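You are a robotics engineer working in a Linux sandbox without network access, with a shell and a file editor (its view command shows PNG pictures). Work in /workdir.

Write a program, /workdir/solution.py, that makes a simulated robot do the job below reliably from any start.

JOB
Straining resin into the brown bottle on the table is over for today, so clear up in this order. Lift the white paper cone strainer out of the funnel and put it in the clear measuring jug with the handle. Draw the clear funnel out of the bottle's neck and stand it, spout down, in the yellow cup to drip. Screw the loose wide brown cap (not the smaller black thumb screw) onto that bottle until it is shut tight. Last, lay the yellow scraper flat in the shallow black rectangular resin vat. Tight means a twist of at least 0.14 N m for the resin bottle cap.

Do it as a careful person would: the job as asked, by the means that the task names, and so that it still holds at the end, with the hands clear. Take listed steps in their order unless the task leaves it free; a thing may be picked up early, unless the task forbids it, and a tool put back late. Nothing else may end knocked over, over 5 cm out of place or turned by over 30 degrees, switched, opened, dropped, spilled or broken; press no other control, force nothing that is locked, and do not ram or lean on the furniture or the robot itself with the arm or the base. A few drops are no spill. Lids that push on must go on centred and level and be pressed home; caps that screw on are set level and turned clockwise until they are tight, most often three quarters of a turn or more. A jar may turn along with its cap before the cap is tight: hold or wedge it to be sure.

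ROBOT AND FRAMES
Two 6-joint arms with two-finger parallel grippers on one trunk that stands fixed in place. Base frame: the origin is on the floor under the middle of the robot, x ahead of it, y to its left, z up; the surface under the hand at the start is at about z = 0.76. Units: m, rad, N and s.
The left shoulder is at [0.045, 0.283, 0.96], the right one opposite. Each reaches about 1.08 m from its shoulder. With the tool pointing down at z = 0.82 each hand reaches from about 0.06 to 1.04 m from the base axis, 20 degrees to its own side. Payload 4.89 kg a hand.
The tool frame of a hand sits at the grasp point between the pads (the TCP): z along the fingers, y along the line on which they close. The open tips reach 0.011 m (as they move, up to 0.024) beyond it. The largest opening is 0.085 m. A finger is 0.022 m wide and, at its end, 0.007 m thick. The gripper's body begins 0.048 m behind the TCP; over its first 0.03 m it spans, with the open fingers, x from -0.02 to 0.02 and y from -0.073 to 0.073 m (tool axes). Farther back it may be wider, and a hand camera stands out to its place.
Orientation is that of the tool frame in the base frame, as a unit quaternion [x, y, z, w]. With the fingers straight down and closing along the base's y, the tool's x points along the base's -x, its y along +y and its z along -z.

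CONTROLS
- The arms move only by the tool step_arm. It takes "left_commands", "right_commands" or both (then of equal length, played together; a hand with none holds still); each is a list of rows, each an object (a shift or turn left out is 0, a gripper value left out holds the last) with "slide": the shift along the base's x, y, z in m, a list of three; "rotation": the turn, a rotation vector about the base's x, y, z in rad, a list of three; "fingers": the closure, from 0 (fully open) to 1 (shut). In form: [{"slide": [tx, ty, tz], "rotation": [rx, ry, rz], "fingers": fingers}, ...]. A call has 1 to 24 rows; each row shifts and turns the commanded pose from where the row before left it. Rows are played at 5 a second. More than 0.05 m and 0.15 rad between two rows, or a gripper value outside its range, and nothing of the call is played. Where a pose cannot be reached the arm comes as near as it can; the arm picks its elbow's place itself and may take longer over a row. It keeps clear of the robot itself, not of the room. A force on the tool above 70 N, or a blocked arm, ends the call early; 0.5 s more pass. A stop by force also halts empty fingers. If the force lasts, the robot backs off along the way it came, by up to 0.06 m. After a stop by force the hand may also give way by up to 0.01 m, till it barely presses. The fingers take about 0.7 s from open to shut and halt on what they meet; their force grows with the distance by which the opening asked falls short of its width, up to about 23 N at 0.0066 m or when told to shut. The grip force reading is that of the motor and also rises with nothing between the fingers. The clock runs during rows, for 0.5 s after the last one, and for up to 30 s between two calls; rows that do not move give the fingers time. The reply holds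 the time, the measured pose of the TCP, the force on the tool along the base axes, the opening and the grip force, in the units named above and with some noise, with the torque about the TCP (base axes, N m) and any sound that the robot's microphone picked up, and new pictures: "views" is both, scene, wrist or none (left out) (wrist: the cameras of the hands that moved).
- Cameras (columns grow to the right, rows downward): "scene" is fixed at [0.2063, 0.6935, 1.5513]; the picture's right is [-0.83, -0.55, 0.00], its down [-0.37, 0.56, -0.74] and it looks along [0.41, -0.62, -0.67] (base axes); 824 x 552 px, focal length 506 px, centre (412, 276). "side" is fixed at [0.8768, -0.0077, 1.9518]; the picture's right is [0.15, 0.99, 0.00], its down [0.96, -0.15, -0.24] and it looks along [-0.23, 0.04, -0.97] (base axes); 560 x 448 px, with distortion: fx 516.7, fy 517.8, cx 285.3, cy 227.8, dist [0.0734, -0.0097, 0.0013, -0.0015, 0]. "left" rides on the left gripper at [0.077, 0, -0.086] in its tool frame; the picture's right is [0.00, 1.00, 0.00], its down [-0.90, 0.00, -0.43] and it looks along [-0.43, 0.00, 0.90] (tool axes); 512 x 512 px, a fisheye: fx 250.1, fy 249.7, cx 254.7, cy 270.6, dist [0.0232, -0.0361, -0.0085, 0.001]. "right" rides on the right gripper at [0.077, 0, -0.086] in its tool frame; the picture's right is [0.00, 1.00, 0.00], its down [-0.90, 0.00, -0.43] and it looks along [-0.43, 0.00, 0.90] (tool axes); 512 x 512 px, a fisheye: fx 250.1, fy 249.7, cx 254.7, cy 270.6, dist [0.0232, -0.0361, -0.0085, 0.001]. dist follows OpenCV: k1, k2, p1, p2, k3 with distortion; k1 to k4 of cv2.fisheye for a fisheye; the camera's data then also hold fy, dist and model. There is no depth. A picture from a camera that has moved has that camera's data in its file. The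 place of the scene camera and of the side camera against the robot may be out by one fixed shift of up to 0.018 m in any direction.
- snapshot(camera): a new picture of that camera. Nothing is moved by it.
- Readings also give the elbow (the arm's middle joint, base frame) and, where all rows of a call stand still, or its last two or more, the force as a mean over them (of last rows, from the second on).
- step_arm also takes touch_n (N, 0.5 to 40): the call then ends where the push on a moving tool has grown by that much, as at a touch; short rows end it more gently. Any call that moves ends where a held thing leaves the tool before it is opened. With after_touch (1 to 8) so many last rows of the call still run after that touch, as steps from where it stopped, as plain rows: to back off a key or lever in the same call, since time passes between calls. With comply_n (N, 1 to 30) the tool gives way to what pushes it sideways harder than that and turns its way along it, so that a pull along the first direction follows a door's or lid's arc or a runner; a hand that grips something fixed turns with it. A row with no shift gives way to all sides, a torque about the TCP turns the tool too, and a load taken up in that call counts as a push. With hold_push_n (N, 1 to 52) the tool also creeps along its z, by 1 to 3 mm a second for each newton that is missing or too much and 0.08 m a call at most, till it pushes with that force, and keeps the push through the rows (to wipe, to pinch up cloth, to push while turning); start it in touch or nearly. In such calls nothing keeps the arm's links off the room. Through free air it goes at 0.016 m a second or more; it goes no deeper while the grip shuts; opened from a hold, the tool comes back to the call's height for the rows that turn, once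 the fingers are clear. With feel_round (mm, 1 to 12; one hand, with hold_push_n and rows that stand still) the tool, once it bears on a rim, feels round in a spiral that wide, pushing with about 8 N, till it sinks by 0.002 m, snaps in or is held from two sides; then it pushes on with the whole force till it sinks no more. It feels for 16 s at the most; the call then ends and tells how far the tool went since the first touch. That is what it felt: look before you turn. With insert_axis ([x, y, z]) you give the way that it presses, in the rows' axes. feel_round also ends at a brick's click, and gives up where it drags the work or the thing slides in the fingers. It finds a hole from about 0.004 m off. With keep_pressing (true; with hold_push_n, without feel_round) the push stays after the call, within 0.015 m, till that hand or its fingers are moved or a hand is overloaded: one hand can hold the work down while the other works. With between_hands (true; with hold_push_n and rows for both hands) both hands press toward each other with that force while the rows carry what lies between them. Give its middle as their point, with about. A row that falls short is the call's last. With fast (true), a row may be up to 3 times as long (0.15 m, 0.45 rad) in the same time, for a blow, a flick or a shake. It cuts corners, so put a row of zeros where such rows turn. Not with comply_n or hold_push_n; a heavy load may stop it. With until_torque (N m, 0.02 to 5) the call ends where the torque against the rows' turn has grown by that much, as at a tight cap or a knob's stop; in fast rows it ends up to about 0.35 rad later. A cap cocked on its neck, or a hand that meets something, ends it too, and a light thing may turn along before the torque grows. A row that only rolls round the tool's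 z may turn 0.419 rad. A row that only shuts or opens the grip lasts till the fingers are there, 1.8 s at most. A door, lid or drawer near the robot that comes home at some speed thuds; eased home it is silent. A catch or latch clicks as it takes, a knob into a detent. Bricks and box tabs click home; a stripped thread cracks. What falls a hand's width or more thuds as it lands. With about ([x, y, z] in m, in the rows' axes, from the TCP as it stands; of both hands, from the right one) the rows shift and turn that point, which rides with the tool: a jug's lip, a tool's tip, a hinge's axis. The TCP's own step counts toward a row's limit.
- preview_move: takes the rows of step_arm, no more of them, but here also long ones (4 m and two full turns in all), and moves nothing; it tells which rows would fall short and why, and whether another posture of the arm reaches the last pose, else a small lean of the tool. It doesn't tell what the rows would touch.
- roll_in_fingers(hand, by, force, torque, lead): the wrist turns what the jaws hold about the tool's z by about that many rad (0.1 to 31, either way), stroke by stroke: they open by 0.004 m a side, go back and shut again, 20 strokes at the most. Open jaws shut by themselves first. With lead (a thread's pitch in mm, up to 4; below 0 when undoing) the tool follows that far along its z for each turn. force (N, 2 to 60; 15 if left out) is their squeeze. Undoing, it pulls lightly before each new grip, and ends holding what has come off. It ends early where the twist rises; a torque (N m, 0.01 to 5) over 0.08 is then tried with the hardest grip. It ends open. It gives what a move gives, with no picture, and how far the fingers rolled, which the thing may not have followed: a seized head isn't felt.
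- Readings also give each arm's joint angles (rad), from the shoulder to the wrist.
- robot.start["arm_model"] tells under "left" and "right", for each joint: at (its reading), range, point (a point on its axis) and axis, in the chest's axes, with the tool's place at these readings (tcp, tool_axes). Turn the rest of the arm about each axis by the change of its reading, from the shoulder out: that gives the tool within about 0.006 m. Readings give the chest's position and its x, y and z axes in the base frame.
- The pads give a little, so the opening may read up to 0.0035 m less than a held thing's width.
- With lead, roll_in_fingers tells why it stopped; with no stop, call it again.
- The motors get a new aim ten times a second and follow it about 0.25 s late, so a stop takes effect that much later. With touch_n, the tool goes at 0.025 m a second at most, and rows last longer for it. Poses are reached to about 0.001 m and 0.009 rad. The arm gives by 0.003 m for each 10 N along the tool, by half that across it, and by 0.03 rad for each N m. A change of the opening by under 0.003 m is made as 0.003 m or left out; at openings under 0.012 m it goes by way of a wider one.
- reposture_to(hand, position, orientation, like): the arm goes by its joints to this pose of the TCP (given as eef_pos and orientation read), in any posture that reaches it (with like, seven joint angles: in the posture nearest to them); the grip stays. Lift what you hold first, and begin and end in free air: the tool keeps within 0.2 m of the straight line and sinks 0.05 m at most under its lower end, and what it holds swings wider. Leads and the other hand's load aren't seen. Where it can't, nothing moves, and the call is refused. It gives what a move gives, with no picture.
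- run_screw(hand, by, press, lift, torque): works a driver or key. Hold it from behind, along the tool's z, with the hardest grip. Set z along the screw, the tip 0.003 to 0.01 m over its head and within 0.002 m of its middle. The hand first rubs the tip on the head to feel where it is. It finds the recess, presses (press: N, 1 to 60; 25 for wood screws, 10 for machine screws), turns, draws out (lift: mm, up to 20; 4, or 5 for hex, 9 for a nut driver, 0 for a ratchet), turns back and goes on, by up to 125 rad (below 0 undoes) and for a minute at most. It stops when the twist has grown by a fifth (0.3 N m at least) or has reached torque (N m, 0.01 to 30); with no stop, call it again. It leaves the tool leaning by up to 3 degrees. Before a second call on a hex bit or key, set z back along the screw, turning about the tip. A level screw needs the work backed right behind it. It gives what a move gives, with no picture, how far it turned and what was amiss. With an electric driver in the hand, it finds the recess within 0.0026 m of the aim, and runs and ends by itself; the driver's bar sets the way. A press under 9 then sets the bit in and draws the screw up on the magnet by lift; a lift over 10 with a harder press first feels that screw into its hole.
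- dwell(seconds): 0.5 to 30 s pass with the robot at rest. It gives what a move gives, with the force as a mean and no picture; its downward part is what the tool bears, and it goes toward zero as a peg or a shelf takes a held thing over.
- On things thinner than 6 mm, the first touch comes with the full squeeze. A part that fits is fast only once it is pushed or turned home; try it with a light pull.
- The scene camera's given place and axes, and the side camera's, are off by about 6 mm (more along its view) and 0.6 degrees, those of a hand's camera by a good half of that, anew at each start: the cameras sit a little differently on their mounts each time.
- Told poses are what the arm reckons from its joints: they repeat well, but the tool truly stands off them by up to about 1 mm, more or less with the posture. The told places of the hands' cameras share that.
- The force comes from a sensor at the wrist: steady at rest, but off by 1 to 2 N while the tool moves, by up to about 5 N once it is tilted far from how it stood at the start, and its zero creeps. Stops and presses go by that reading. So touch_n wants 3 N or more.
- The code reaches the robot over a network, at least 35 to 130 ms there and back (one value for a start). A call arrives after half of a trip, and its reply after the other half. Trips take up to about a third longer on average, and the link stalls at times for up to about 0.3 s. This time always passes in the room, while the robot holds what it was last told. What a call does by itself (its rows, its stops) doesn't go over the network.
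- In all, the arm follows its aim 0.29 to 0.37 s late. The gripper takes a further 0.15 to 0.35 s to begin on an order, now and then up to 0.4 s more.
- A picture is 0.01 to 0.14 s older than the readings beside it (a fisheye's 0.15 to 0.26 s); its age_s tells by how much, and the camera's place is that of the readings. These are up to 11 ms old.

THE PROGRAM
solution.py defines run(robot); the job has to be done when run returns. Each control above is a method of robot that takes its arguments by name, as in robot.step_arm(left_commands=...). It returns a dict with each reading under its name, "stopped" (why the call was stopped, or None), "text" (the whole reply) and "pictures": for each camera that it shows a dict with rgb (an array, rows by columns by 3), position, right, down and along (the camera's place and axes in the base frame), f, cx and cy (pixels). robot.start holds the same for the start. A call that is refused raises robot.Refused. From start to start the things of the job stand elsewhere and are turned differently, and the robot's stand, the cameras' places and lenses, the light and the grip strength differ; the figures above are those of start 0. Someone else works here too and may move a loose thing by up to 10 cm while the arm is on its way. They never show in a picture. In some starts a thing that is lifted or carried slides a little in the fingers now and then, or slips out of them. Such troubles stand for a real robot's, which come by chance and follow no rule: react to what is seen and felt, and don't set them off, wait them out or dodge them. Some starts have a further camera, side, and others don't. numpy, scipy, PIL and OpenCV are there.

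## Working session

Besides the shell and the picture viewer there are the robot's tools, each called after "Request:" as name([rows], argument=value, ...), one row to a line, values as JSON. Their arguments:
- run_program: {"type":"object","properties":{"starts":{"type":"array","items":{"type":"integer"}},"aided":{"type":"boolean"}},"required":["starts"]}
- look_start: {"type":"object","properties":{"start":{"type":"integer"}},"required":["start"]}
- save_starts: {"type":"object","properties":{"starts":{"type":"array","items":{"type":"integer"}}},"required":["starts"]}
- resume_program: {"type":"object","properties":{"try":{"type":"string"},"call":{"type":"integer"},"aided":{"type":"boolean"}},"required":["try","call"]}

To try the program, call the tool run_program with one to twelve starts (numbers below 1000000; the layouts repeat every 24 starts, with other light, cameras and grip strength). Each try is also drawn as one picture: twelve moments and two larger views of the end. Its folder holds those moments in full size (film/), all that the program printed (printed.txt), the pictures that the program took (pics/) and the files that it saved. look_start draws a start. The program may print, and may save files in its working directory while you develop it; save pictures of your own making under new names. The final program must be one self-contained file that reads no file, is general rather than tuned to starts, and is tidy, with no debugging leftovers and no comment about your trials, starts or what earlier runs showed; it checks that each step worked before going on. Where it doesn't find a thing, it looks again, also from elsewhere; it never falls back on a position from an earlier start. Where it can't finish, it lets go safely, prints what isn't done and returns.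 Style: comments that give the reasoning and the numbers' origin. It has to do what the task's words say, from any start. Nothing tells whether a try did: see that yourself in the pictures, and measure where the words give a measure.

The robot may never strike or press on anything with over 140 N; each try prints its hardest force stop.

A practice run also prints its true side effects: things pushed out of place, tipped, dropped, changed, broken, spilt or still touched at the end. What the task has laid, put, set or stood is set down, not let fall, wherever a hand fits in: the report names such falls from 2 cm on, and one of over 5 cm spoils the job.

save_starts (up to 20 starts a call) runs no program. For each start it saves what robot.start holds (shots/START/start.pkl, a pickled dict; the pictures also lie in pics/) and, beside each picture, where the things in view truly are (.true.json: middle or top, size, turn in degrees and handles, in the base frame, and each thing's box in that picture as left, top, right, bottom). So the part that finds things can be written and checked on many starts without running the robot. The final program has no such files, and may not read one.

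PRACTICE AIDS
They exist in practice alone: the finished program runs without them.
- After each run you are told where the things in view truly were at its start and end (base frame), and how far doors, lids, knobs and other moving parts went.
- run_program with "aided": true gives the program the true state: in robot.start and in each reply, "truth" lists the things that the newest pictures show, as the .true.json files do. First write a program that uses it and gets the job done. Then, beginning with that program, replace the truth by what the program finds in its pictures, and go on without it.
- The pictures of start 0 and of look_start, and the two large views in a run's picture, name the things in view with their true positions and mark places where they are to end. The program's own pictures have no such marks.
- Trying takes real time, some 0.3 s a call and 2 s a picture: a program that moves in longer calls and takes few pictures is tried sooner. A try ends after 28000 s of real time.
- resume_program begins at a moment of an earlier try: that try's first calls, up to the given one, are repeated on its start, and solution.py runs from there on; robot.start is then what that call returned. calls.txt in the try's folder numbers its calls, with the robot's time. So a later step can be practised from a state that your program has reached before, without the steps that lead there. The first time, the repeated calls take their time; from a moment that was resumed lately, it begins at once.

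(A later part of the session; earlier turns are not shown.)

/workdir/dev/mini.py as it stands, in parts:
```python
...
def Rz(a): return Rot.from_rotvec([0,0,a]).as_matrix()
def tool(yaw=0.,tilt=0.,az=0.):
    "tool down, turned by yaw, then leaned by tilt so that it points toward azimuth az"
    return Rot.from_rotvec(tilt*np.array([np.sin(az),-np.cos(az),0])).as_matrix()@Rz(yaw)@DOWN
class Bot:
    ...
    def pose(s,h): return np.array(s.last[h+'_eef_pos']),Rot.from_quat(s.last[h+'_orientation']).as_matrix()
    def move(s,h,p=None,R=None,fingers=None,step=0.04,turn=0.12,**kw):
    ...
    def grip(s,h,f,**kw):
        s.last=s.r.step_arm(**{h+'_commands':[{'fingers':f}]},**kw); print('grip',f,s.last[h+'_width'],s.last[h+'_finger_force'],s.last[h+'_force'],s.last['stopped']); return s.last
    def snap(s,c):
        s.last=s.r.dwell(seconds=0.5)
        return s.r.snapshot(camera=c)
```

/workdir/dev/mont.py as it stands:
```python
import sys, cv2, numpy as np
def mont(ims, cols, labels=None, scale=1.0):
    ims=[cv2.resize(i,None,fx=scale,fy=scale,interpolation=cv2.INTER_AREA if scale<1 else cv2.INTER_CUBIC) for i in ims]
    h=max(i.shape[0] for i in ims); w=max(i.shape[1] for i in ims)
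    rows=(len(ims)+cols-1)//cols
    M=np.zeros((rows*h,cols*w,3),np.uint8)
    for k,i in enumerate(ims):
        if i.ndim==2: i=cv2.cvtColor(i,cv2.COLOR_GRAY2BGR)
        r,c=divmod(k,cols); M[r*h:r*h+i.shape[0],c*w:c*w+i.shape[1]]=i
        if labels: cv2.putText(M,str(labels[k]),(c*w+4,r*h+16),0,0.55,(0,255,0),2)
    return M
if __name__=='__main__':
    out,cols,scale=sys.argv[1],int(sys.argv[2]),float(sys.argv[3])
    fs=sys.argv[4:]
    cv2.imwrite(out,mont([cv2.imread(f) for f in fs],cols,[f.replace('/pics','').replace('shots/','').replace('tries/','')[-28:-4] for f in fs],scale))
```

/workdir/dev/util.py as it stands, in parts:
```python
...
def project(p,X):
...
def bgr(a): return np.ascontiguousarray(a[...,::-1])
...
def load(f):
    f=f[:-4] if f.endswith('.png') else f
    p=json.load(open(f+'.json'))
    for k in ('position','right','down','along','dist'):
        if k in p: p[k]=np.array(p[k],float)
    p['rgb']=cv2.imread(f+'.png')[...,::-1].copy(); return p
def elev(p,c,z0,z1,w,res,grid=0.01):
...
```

View /workdir/out/m1.png

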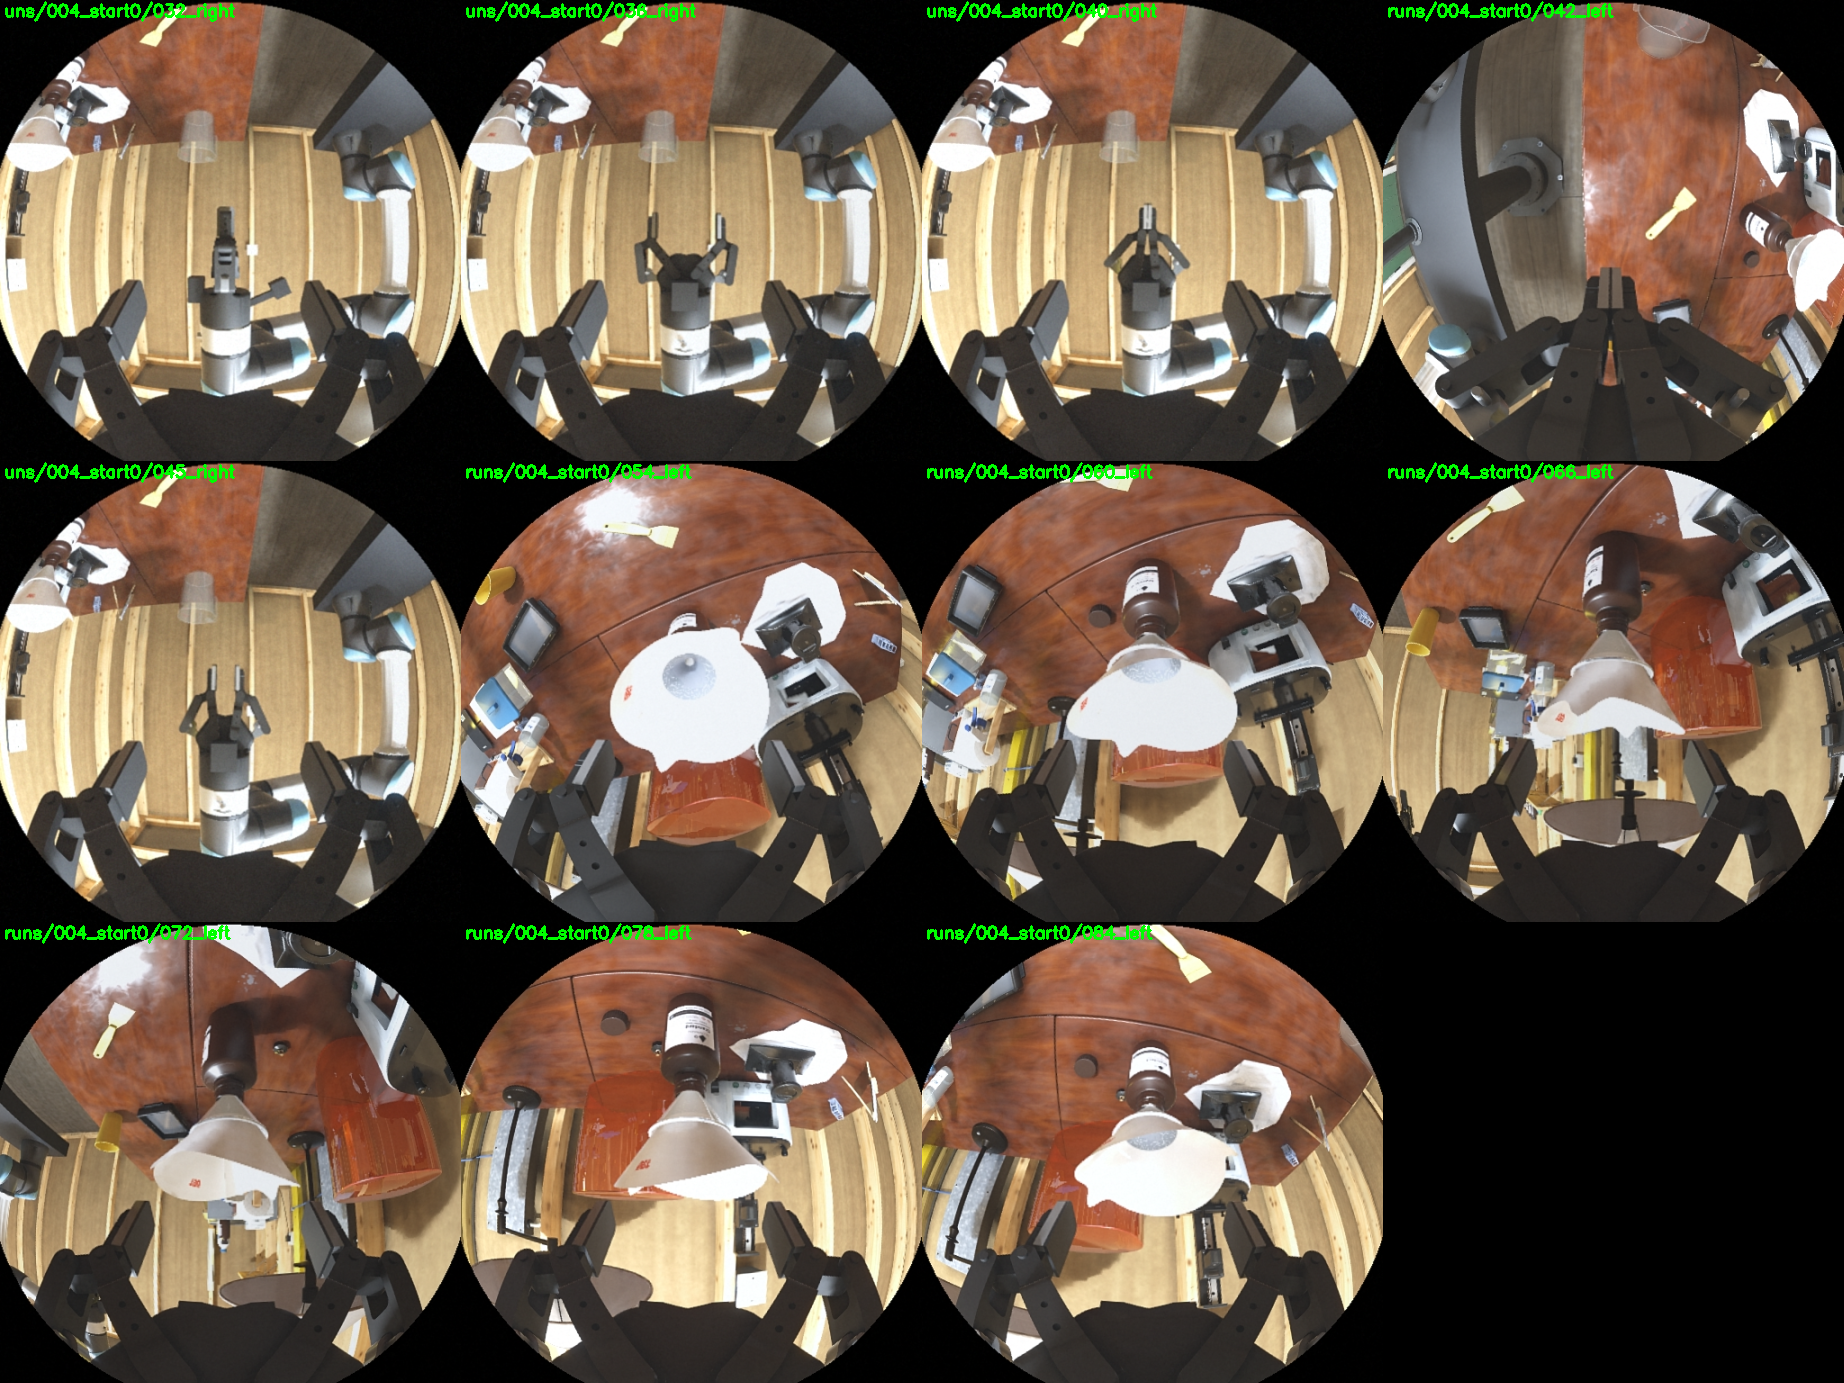

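```bash
cd /workdir; cat >> dev/util.py <<'EOF'
from scipy.spatial.transform import Rotation as Rot
from scipy.optimize import least_squares
def shifted(p,q):
    B=np.stack([p['right'],p['down'],p['along']]); p=dict(p)
    p['position']=p['position']+q[:3]@B
    p['right'],p['down'],p['along']=Rot.from_rotvec(q[3:6]).as_matrix().T@B
    return p
Q0={'left':np.r_[np.array([1.13,0.41,-1.21])/1000,np.radians([-0.25,0.1,-0.28])],'right':np.r_[np.array([2.6,1.5,6.45])/1000,np.radians([0.06,0.65,-0.11])]}
def load0(f):
    "pictures of start 0, calibrated"
    return shifted(load(f),Q0['left' if 'left' in f else 'right'])
EOF
cat > /tmp/a.py <<'EOF'
import sys; sys.path.insert(0,'dev')
from util import *
from scipy.ndimage import map_coordinates
R='runs/004_start0/pics/'
ims=[elev(load0(R+f),(0.5,0.1),1.11,1.47,0.15,0.0007) for f in ['032_right','036_right','040_right','045_right']]
ps=[load0(R+f'{k:03d}_left') for k in (54,60,66,72,78,84)]
# rim: points (r,z) at 72 azimuths
th=np.radians(np.arange(0,360,5.)); yaw=np.radians(-44)
def rim(q):
    r=q[0]+q[1]*np.cos(2*th)+q[2]*np.cos(4*th); z=q[3]+q[4]*np.cos(2*th)+q[5]*np.cos(4*th)+q[8]*np.cos(th)+q[9]*np.sin(th)+q[10]*np.cos(6*th)
    return np.stack([0.846+q[6]+r*np.cos(th+yaw),0.03+q[7]+r*np.sin(th+yaw),z],-1)
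q=np.array([0.076,0.003,0,1.03,-0.011,0,0,0,0,0,0]); use=np.abs(np.sin(th))>0.25
for w in (10,6,4,3,3):
    obs=[]
    for p in ps:
        uv=project(p,rim(q)); t=np.roll(uv,-1,0)-np.roll(uv,1,0); n=np.stack([t[:,1],-t[:,0]],-1); n/=np.linalg.norm(n,axis=1)[:,None]
        s=np.arange(-w,w+.1,0.25); S=uv[:,None]+s[None,:,None]*n[:,None]
        g=cv2.GaussianBlur(p['rgb'][...,2].astype(np.float32),(0,0),0.8); v=map_coordinates(g,[S[...,1],S[...,0]],order=1); d=np.abs(np.gradient(v,axis=1))
        k=d.argmax(1); obs.append((p,uv+s[k][:,None]*n,n,use&(d.max(1)>3)))
    r=least_squares(lambda q:np.concatenate([((project(p,rim(q))-u)*n).sum(1)[o] for p,u,n,o in obs]),q,loss='cauchy',x_scale=0.001); q=r.x
print(q.round(4),np.median(np.abs(r.fun)))
P=rim(q); 
for k in range(0,37,3): print(k*5,np.hypot(P[k,0]-0.846-q[6],P[k,1]-0.03-q[7]).round(4),P[k,2].round(4))
for p in ps[:6]:
    im=cv2.resize(bgr(p['rgb']),None,fx=2,fy=2,interpolation=cv2.INTER_CUBIC)
    for u in project(p,P): cv2.circle(im,(int(u[0]*2+.5),int(u[1]*2+.5)),1,(255,0,0),-1)
    ims.append(im[260:700,300:728])
ims[4:]=[ims[4],ims[5],ims[6],ims[8]]
cv2.imwrite('out/m1.png',mont(ims,4))
EOF
python3 /tmp/a.py
```

```text
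[ 7.7100e-02  3.1000e-03 -4.0000e-04  1.0321e+00 -1.0500e-02 -1.3000e-03
  1.1000e-03 -1.0000e-04  3.0000e-04  1.0000e-04 -1.0000e-04] 0.2567810222001329
0 0.0798 1.0204
15 0.0796 1.0226
30 0.0788 1.0279
45 0.0775 1.0337
60 0.0757 1.0382
75 0.0742 1.0408
90 0.0736 1.0416
105 0.0742 1.0407
120 0.0757 1.0379
135 0.0775 1.0334
150 0.0788 1.0275
165 0.0796 1.0221
180 0.0798 1.0199
```

View /workdir/out/m1.png

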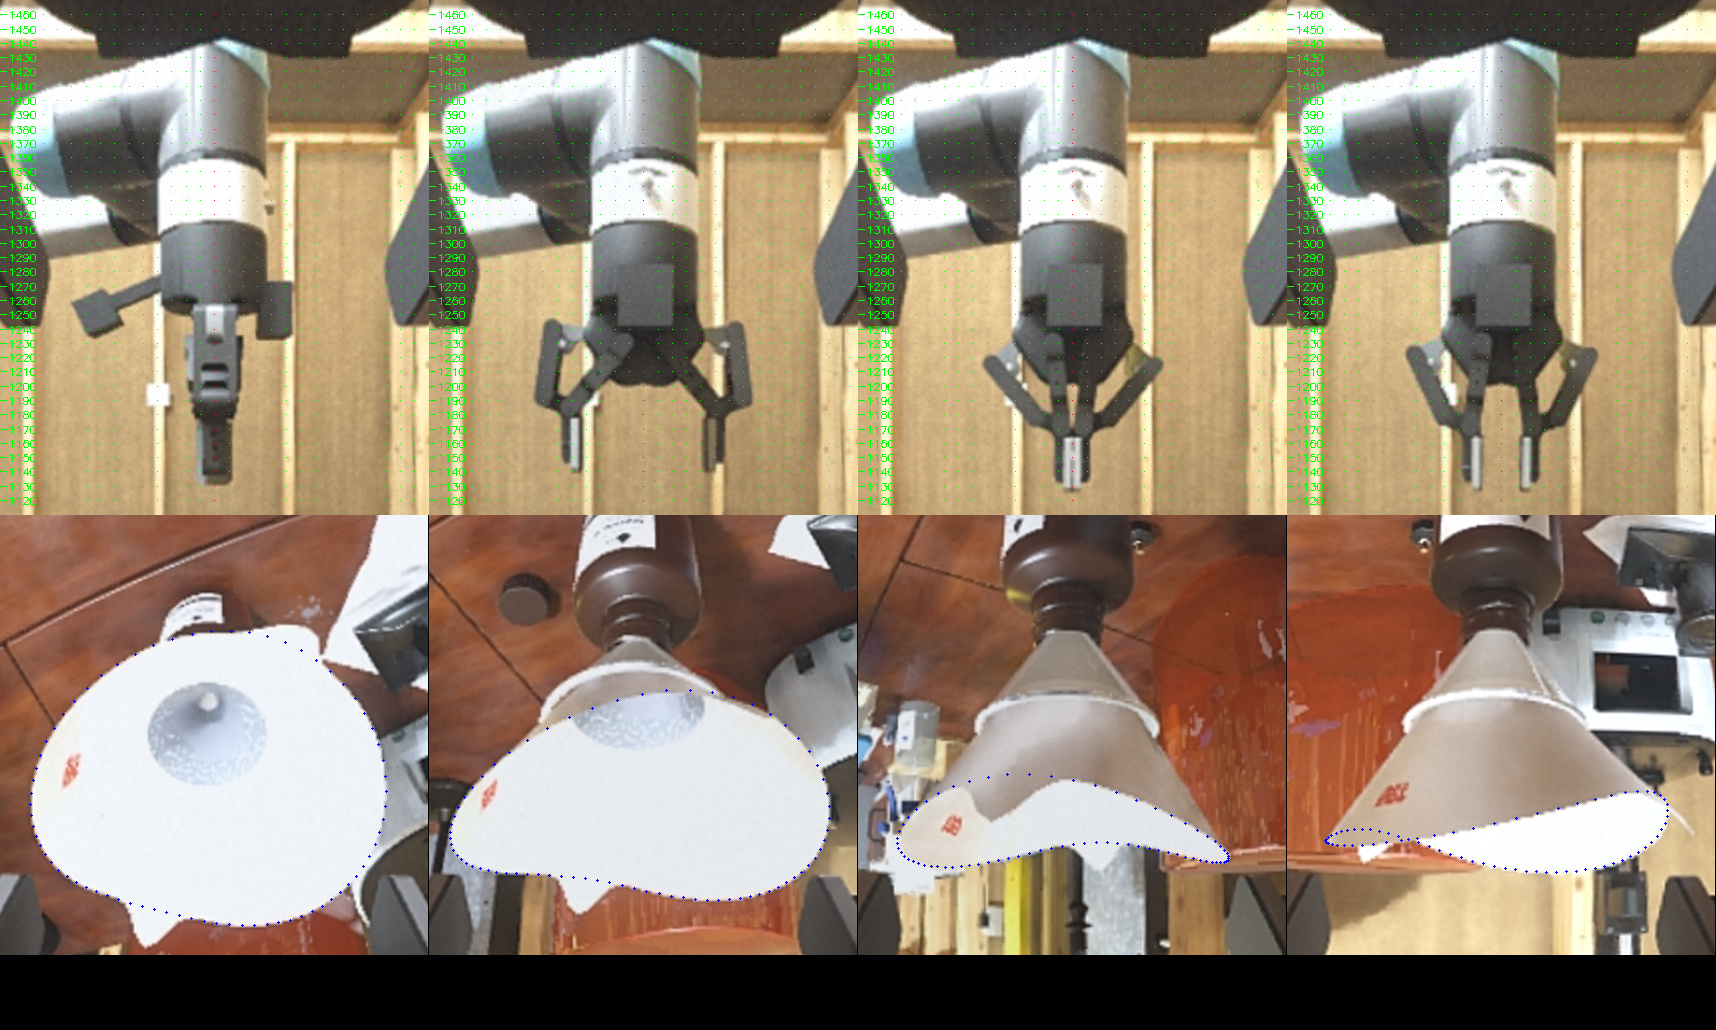

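```bash
cd /workdir; cat > /tmp/body.py <<'EOF'
def unit(v): return v/np.linalg.norm(v)
def rim(th,yaw):
    r=0.0771+0.0031*np.cos(2*th); z=0.1151-0.0105*np.cos(2*th)-0.0013*np.cos(4*th)
    return np.array([r*np.cos(th+yaw),r*np.sin(th+yaw),z])
def F(w): return 1-w/0.087
def run(robot):
    b=Bot(robot)
    apex=np.array([0.8465,0.03,0.917]); yaw=np.radians(-44); th=np.radians(234)
    g=rim(th,yaw); t=rim(th+.01,yaw)-g; z=-unit(g); y=unit(np.cross(g,t)); R=np.stack([np.cross(y,z),y,z],1)
    if R[1,0]<0: R=R@Rz(np.pi)
    p=apex+g+0.004*z
    b.move('left',p-0.07*z,R,fingers=F(0.03)); b.snap('left')
    b.move('left',p,R,step=0.01); b.snap('left')
    b.move('right',[0.66,-0.16,1.03],tool(0.8,0.9,0.8)); b.snap('right')
    b.grip('left',1); b.snap('left'); b.snap('right')
    b.move('left',p+[0,0,0.03],R,step=0.01); b.snap('left'); b.snap('right')
    b.move('left',p+[0,0,0.09],R,step=0.02); b.snap('left'); b.snap('right')
    off=p-apex
    jug=np.array([0.595,0.424,0.92])
    b.move('left',jug+off+[0,0,0.08],R); b.move('left',jug+off,R); b.snap('left')
    b.move('left',jug+off-[0,0,0.075],R,step=0.01); b.snap('left')
    for k in range(6):
        b.move('left',jug+off-[0,0,0.078+0.003*k],R,step=0.003)
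    b.grip('left',F(0.02)); b.snap('left')
    b.move('left',b.pose('left')[0]-0.07*z,R,step=0.02); b.snap('left')
    b.move('left',[0.55,0.42,1.1],tool(0),fingers=0); b.snap('left')
    c=np.array([0.846,0.03,0.955])
    for az,tilt,d in ((0.5,0.3,0.08),(0.5,0.6,0.08),(0.3,1.0,0.09),(1.0,0.8,0.09)):
        R=tool(az,tilt,az); 
        cam=c-(d+0.1)*(R@np.array([-0.43,0,0.9]))
        p=cam-R@np.array([0.077,0,-0.086])
        if tilt<0.4: h='left'; R=tool(-0.4,tilt,-0.4); p=c-(d+0.1)*(R@np.array([-0.43,0,0.9]))-R@np.array([0.077,0,-0.086]); b.move('right',[0.5,-0.3,1.1],tool(0))
        else: h='right'
        b.move(h,p-0.04*R[:,2],R); b.move(h,p,R); b.snap(h); b.move(h,p-0.06*R[:,2],R)
        if h=='left': b.move('left',[0.55,0.42,1.1],tool(0))
EOF
cat dev/mini.py /tmp/body.py > solution.py
```

```text
(no output)
```

Request:
run_program(starts=[0])

```text
start 0: the program ran to its end; ended at 77 s after 68 calls; force stops 0; side effects: none; picture: runs/005_start0/film.png
truly, at the start (base frame, m): paint strainer middle [0.846, 0.03, 0.98], turned -44.0 degrees; measuring jug middle [0.587, 0.436, 0.832], turned 121.0 degrees; funnel middle [0.849, 0.027, 0.934], turned -44.0 degrees; plastic beaker top [0.521, -0.29, 0.764], turned -41.0 degrees; grey resin bottle middle [0.846, 0.03, 0.844], turned -86.0 degrees; plastic scraper middle [0.627, 0.021, 0.765], turned -131.0 degrees; vat top [0.688, -0.312, 0.764], turned 106.0 degrees; plastic cup middle [0.521, -0.29, 0.81], turned -41.0 degrees; resin vat middle [0.688, -0.312, 0.773], turned 106.0 degrees; spray trigger middle [0.871, -0.466, 0.924], turned to -0.0 degrees (shut 0.0, open 26.0)
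truly, at the end (base frame, m): paint strainer middle [0.594, 0.422, 0.889], turned -44.0 degrees; measuring jug middle [0.588, 0.436, 0.832], turned 121.0 degrees; funnel middle [0.907, -0.052, 0.782], turned 38.0 degrees; plastic beaker top [0.521, -0.29, 0.764], turned -41.0 degrees; grey resin bottle middle [0.846, 0.03, 0.844], turned -85.0 degrees; plastic scraper middle [0.627, 0.021, 0.765], turned -131.0 degrees; vat top [0.688, -0.312, 0.764], turned 106.0 degrees; resin bottle cap middle [0.875, -0.092, 0.771], turned -92.0 degrees; plate thumb screw middle [0.941, -0.011, 0.768], turned -90.0 degrees; lamp swing arm middle [1.043, -0.206, 1.241], turned to 0.0 degrees (shut 0.0, open 80.0); printer hood middle [1.137, -0.055, 0.891], turned -67.0 degrees; right vat clamp middle [1.104, 0.114, 0.917], turned to 0.0 degrees (shut 0.0, open 90.0); resin vat middle [0.688, -0.312, 0.773], turned 106.0 degrees; printed plaque middle [0.853, 0.441, 0.844], turned -121.0 degrees; printer power switch middle [1.025, 0.121, 0.783], slid to -0.0 (shut 0.0, open 0.009); build plate middle [0.919, 0.226, 0.804], turned -75.0 degrees
truly, parts that move: spray trigger turns from 0 (shut) to 26 (open) degrees: -0 at the start, -0 to -0 on the way, -0 at the end; lamp swing arm turns from 0 (shut) to 80 (open) degrees: 0 at the start, 0 to 0 on the way, 0 at the end; right vat clamp turns from 0 (shut) to 90 (open) degrees: 0 at the start, 0 to 0 on the way, 0 at the end; printer power switch slides from 0 (shut) to 9 (open) mm: -0 at the start, -0 to -0 on the way, -0 at the end; printer print button slides from 0 (shut) to 2 (open) mm: -0 at the start, -0 to -0 on the way, -0 at the end; printer clean button slides from 0 (shut) to 2 (open) mm: -0 at the start, -0 to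 -0 on the way, -0 at the end; middle table drawer slides from 0 (shut) to 330 (open) mm: 0 at the start, 0 to 0 on the way, 0 at the end; left table drawer slides from 0 (shut) to 330 (open) mm: 0 at the start, 0 to 0 on the way, 0 at the end
1] w 0.0035 t 20.3
left at [0.5219 0.4118 1.1165] err [-0.0002  0.0006  0.0005] F [-1.4, 0.6, 0.3] w 0.0035 t 25.6
left at [0.5213 0.4112 1.0355] err [-0.0008  0.     -0.0005] F [-1.4, 0.9, 0.5] w 0.0035 t 26.9
left at [0.5223 0.411  0.9616] err [ 0.0002 -0.0002  0.0006] F [-1.0, 1.5, 0.6] w 0.0035 t 30.4
left at [0.5226 0.4115 0.9578] err [ 0.0005  0.0003 -0.0002] F [-1.3, 1.0, 0.9] w 0.0035 t 32.6
left at [0.5224 0.4109 0.9549] err [ 0.0003 -0.0003 -0.0001] F [-1.2, 1.0, 0.4] w 0.0035 t 33.5
left at [0.522  0.4112 0.952 ] err [-0.0001  0.     -0.    ] F [-1.3, 0.7, 0.5] w 0.0035 t 34.4
left at [0.5219 0.411  0.949 ] err [-0.0002 -0.0002 -0.    ] F [-1.0, 1.1, 0.3] w 0.0035 t 35.3
left at [0.5227 0.4115 0.9461] err [0.0006 0.0003 0.0001] F [-0.7, 0.7, 0.9] w 0.0035 t 36.2
left at [0.5213 0.4111 0.9431] err [-0.0008 -0.0001  0.0001] F [-2.0, 0.7, 1.0] w 0.0035 t 37.3
grip 0.7701149425287356 0.0199 0.0 [-2.1, 1.1, 1.1] None
left at [0.4844 0.405  1.002 ] err [ 0.0003  0.0003 -0.0001] F [-0.8, 0.3, -0.4] w 0.0199 t 41.4
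left at [0.5498 0.4197 1.1007] err [-0.0002 -0.0003  0.0007] F [0.2, 1.1, -1.1] w 0.085 t 45.6
right at [ 0.4996 -0.3002  1.1007] err [-0.0004 -0.0002  0.0007] F [-0.1, 0.4, -0.9] w 0.085 t 49.4
left at [0.8147 0.0447 1.0662] err [0.0006 0.0012 0.0005] F [-0.3, 1.0, -0.2] w 0.0846 t 53.4
left at [0.8248 0.0383 1.0275] err [-0.0002 -0.0006  0.    ] F [-0.2, 1.3, -0.1] w 0.0846 t 55.4
left at [0.8085 0.0447 1.0838] err [-0.0001 -0.0011 -0.001 ] F [0.1, 1.6, -0.6] w 0.0846 t 57.6
left at [0.55   0.4212 1.0997] err [ 0.      0.0012 -0.0003] F [0.5, 0.4, -0.4] w 0.0846 t 60.7
right at [ 0.7881 -0.0016  1.0501] err [-0.0001 -0.     -0.0004] F [-1.8, 3.3, -1.4] w 0.085 t 63.6
right at [0.8072 0.0092 1.0176] err [-0.0009 -0.0001  0.0001] F [-1.3, 3.4, -0.9] w 0.085 t 64.5
right at [ 0.779  -0.0074  1.0666] err [ 0.0007 -0.0004 -0.0004] F [-1.2, 3.7, -1.6] w 0.085 t 66.7
right at [ 0.743  -0.0014  1.0193] err [-0.0001  0.0004  0.0007] F [-2.4, 6.7, -1.5] w 0.085 t 68.2
right at [0.7754 0.0085 0.9972] err [0.0002 0.0004 0.0002] F [-2.7, 6.1, -0.7] w 0.085 t 69.3
right at [ 0.7265 -0.0065  1.0288] err [-0.0005  0.0003 -0.0006] F [-2.2, 7.0, -1.0] w 0.085 t 71.7
right at [ 0.7953 -0.0493  1.0396] err [-0.0005 -0.0011  0.0009] F [0.5, 4.2, -0.1] w 0.085 t 73.8
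right at [ 0.812  -0.024   1.0102] err [ 0.0007  0.0001 -0.0006] F [0.0, 3.6, -0.3] w 0.085 t 74.8
right at [ 0.7885 -0.0602  1.052 ] err [ 0.0005  0.0001 -0.0007] F [0.1, 3.9, -0.2] w 0.085 t 77.1
```

```bash
cd /workdir; head -12 runs/005_start0/printed.txt; cat > dev/crops.py <<'EOF'
import sys; sys.path.insert(0,'/workdir/dev')
from util import *
# crops.py out cols scale x0,y0,x1,y1 files
x0,y0,x1,y1=map(int,sys.argv[4].split(','))
fs=sys.argv[5:]
cv2.imwrite(sys.argv[1],mont([cv2.imread(f)[y0:y1,x0:x1] for f in fs],int(sys.argv[2]),[os.path.basename(f)[:-4] for f in fs],float(sys.argv[3])))
EOF
python3 dev/crops.py out/m1.png 5 1.1 96,80,416,440 $(ls runs/005_start0/pics/*.png | grep -v 000_ | head -15)
```

```text
left at [0.7355 0.0097 1.0924] err [-0.0011 -0.0009  0.0004] F [-1.8, 2.0, 0.3] w 0.0293 t 3.1
left at [0.7737 0.0176 1.0336] err [0.0001 0.0004 0.0006] F [-1.7, 1.3, 0.6] w 0.0293 t 6.5
right at [ 0.6608 -0.1598  1.0304] err [0.0008 0.0002 0.0004] F [-0.7, 5.6, 0.2] w 0.085 t 10.3
grip 1 0.0035 19.3 [-1.3, 1.2, 0.4] None
left at [0.7737 0.0174 1.0629] err [ 0.0001  0.0002 -0.0001] F [-1.8, 0.5, 0.0] w 0.0035 t 16.5
left at [0.774  0.0164 1.1233] err [ 0.0004 -0.0008  0.0003] F [-1.9, 1.0, 0.1] w 0.0035 t 20.3
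left at [0.5219 0.4118 1.1165] err [-0.0002  0.0006  0.0005] F [-1.4, 0.6, 0.3] w 0.0035 t 25.6
left at [0.5213 0.4112 1.0355] err [-0.0008  0.     -0.0005] F [-1.4, 0.9, 0.5] w 0.0035 t 26.9
left at [0.5223 0.411  0.9616] err [ 0.0002 -0.0002  0.0006] F [-1.0, 1.5, 0.6] w 0.0035 t 30.4
left at [0.5226 0.4115 0.9578] err [ 0.0005  0.0003 -0.0002] F [-1.3, 1.0, 0.9] w 0.0035 t 32.6
left at [0.5224 0.4109 0.9549] err [ 0.0003 -0.0003 -0.0001] F [-1.2, 1.0, 0.4] w 0.0035 t 33.5
left at [0.522  0.4112 0.952 ] err [-0.0001  0.     -0.    ] F [-1.3, 0.7, 0.5] w 0.0035 t 34.4
```

View /workdir/out/m1.png

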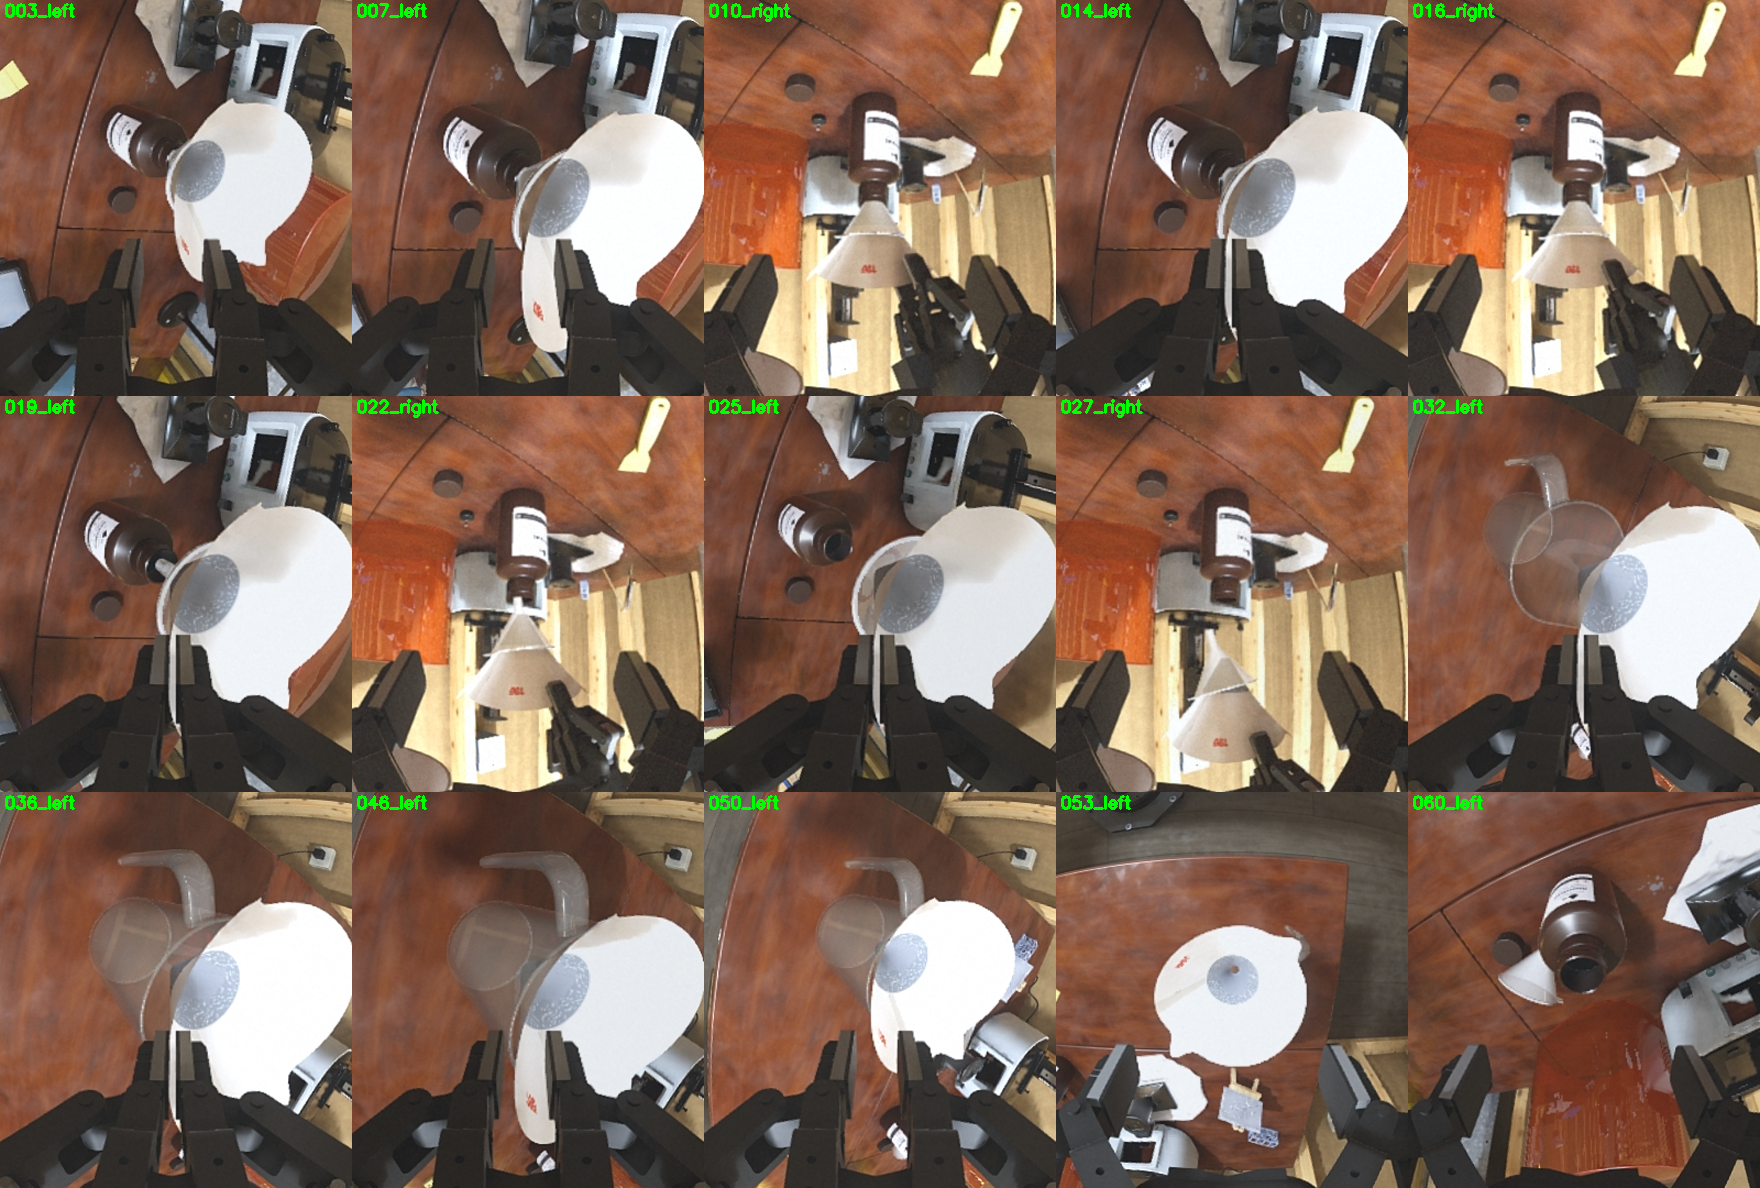

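```bash
cd /workdir; python3 - <<'EOF'
import sys; sys.path.insert(0,'dev')
from util import *
R='runs/005_start0/pics/'
ims=[elev(load0(R+f),(0.8465,0.03),0.89+d,1.05+d,0.09,0.0004) for f,d in [('010_right',0),('016_right',0),('022_right',0.03),('027_right',0.09)]]
ims+=[elev(load0('runs/004_start0/pics/'+f),(0.8465,0.03),0.89,1.05,0.09,0.0004) for f in ['066_left','078_left']]
ims+=[cv2.resize(cv2.imread(R+'025_left.png')[190:340,190:360],None,fx=2.6,fy=2.6,interpolation=cv2.INTER_CUBIC),cv2.resize(cv2.imread(R+'060_left.png')[170:290,160:296],None,fx=3.3,fy=3.3,interpolation=cv2.INTER_CUBIC)]
cv2.imwrite('out/m1.png',mont(ims,4))
EOF
```

```text
(no output)
```

View /workdir/out/m1.png

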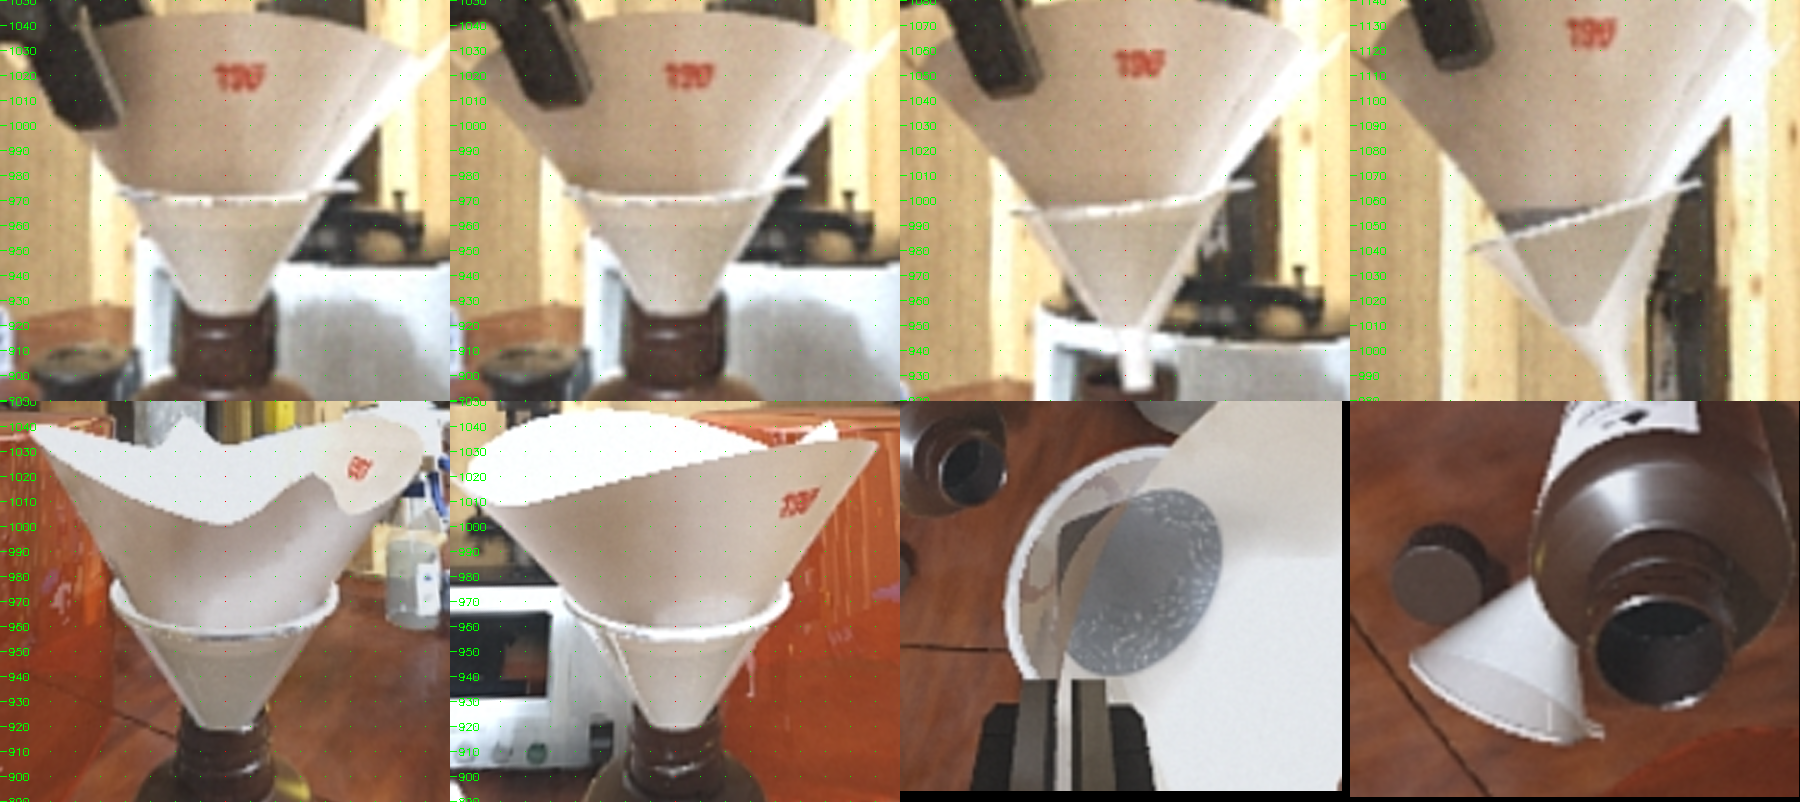

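```bash
cd /workdir; cat >> dev/mini.py <<'EOF'
def unit(v): return v/np.linalg.norm(v)
def rim(th,yaw):
    r=0.0771+0.0031*np.cos(2*th); z=0.1151-0.0105*np.cos(2*th)-0.0013*np.cos(4*th)
    return np.array([r*np.cos(th+yaw),r*np.sin(th+yaw),z])
def F(w): return 1-w/0.087
def things(r):
    t=r.get('truth') or []
    if isinstance(t,dict): t=t.get('things',t)
    return {x['name']:x for x in t}
def quiet():
    import builtins
    pr=builtins.print
    def q(*a,**k):
        if a and a[0] in ('left','right','grip'): return
        pr(*a,**k)
    globals()['print']=q
def pinch_strainer(b,T,az=np.radians(170)):
    s=T['paint strainer']; apex=np.array([*s['centre'][:2],0.917]); yaw=np.radians(s['yaw']); th=az-yaw
    g=rim(th,yaw); t=rim(th+.01,yaw)-g; z=-unit(g); y=unit(np.cross(g,t)); R=np.stack([np.cross(y,z),y,z],1)
    if R[1,0]<0: R=R@Rz(np.pi)
    p=apex+g+0.004*z
    b.move('left',[*(p-0.07*z)[:2],1.13],R,fingers=F(0.03)); b.move('left',p-0.07*z,R)
    b.move('left',p,R,step=0.015)
    print('theta',round(np.degrees(th)%360))
    return p,R,apex,yaw
def log(b,tag,c0,yaw,names=('funnel',),cam='left'):
    T=things(b.r.snapshot(camera=cam))
    if 'funnel' not in T: T=things(b.r.snapshot(camera='scene'))
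    out=[]
    for n in names:
        f=T.get(n)
        out.append(None if f is None else ((Rz(-yaw)@(np.array(f['centre'])-c0)*1000).round().astype(int).tolist(),f['tilt'],round(f['yaw']-np.degrees(yaw))))
    print(tag,'t',b.last['time'],out,b.last['left_width'])
EOF
cat > /tmp/body.py <<'EOF'
def run(robot):
    quiet()
    b=Bot(robot); T=things(robot.start)
    c0=np.array(T['funnel']['centre'])
    p,R,apex,yaw=pinch_strainer(b,T)
    log(b,'before',c0,yaw)
    b.grip('left',1); log(b,'shut',c0,yaw)
    b.move('left',p+[0,0,0.015],R,step=0.005); log(b,'up15',c0,yaw)
    for k in range(3):
        b.last=robot.dwell(seconds=4); log(b,'wait',c0,yaw)
    b.move('left',p+[0,0,0.028],R,step=0.005); log(b,'up28',c0,yaw)
    for k in range(3):
        b.last=robot.dwell(seconds=4); log(b,'wait',c0,yaw)
EOF
cat dev/mini.py /tmp/body.py > solution.py
```

```text
(no output)
```

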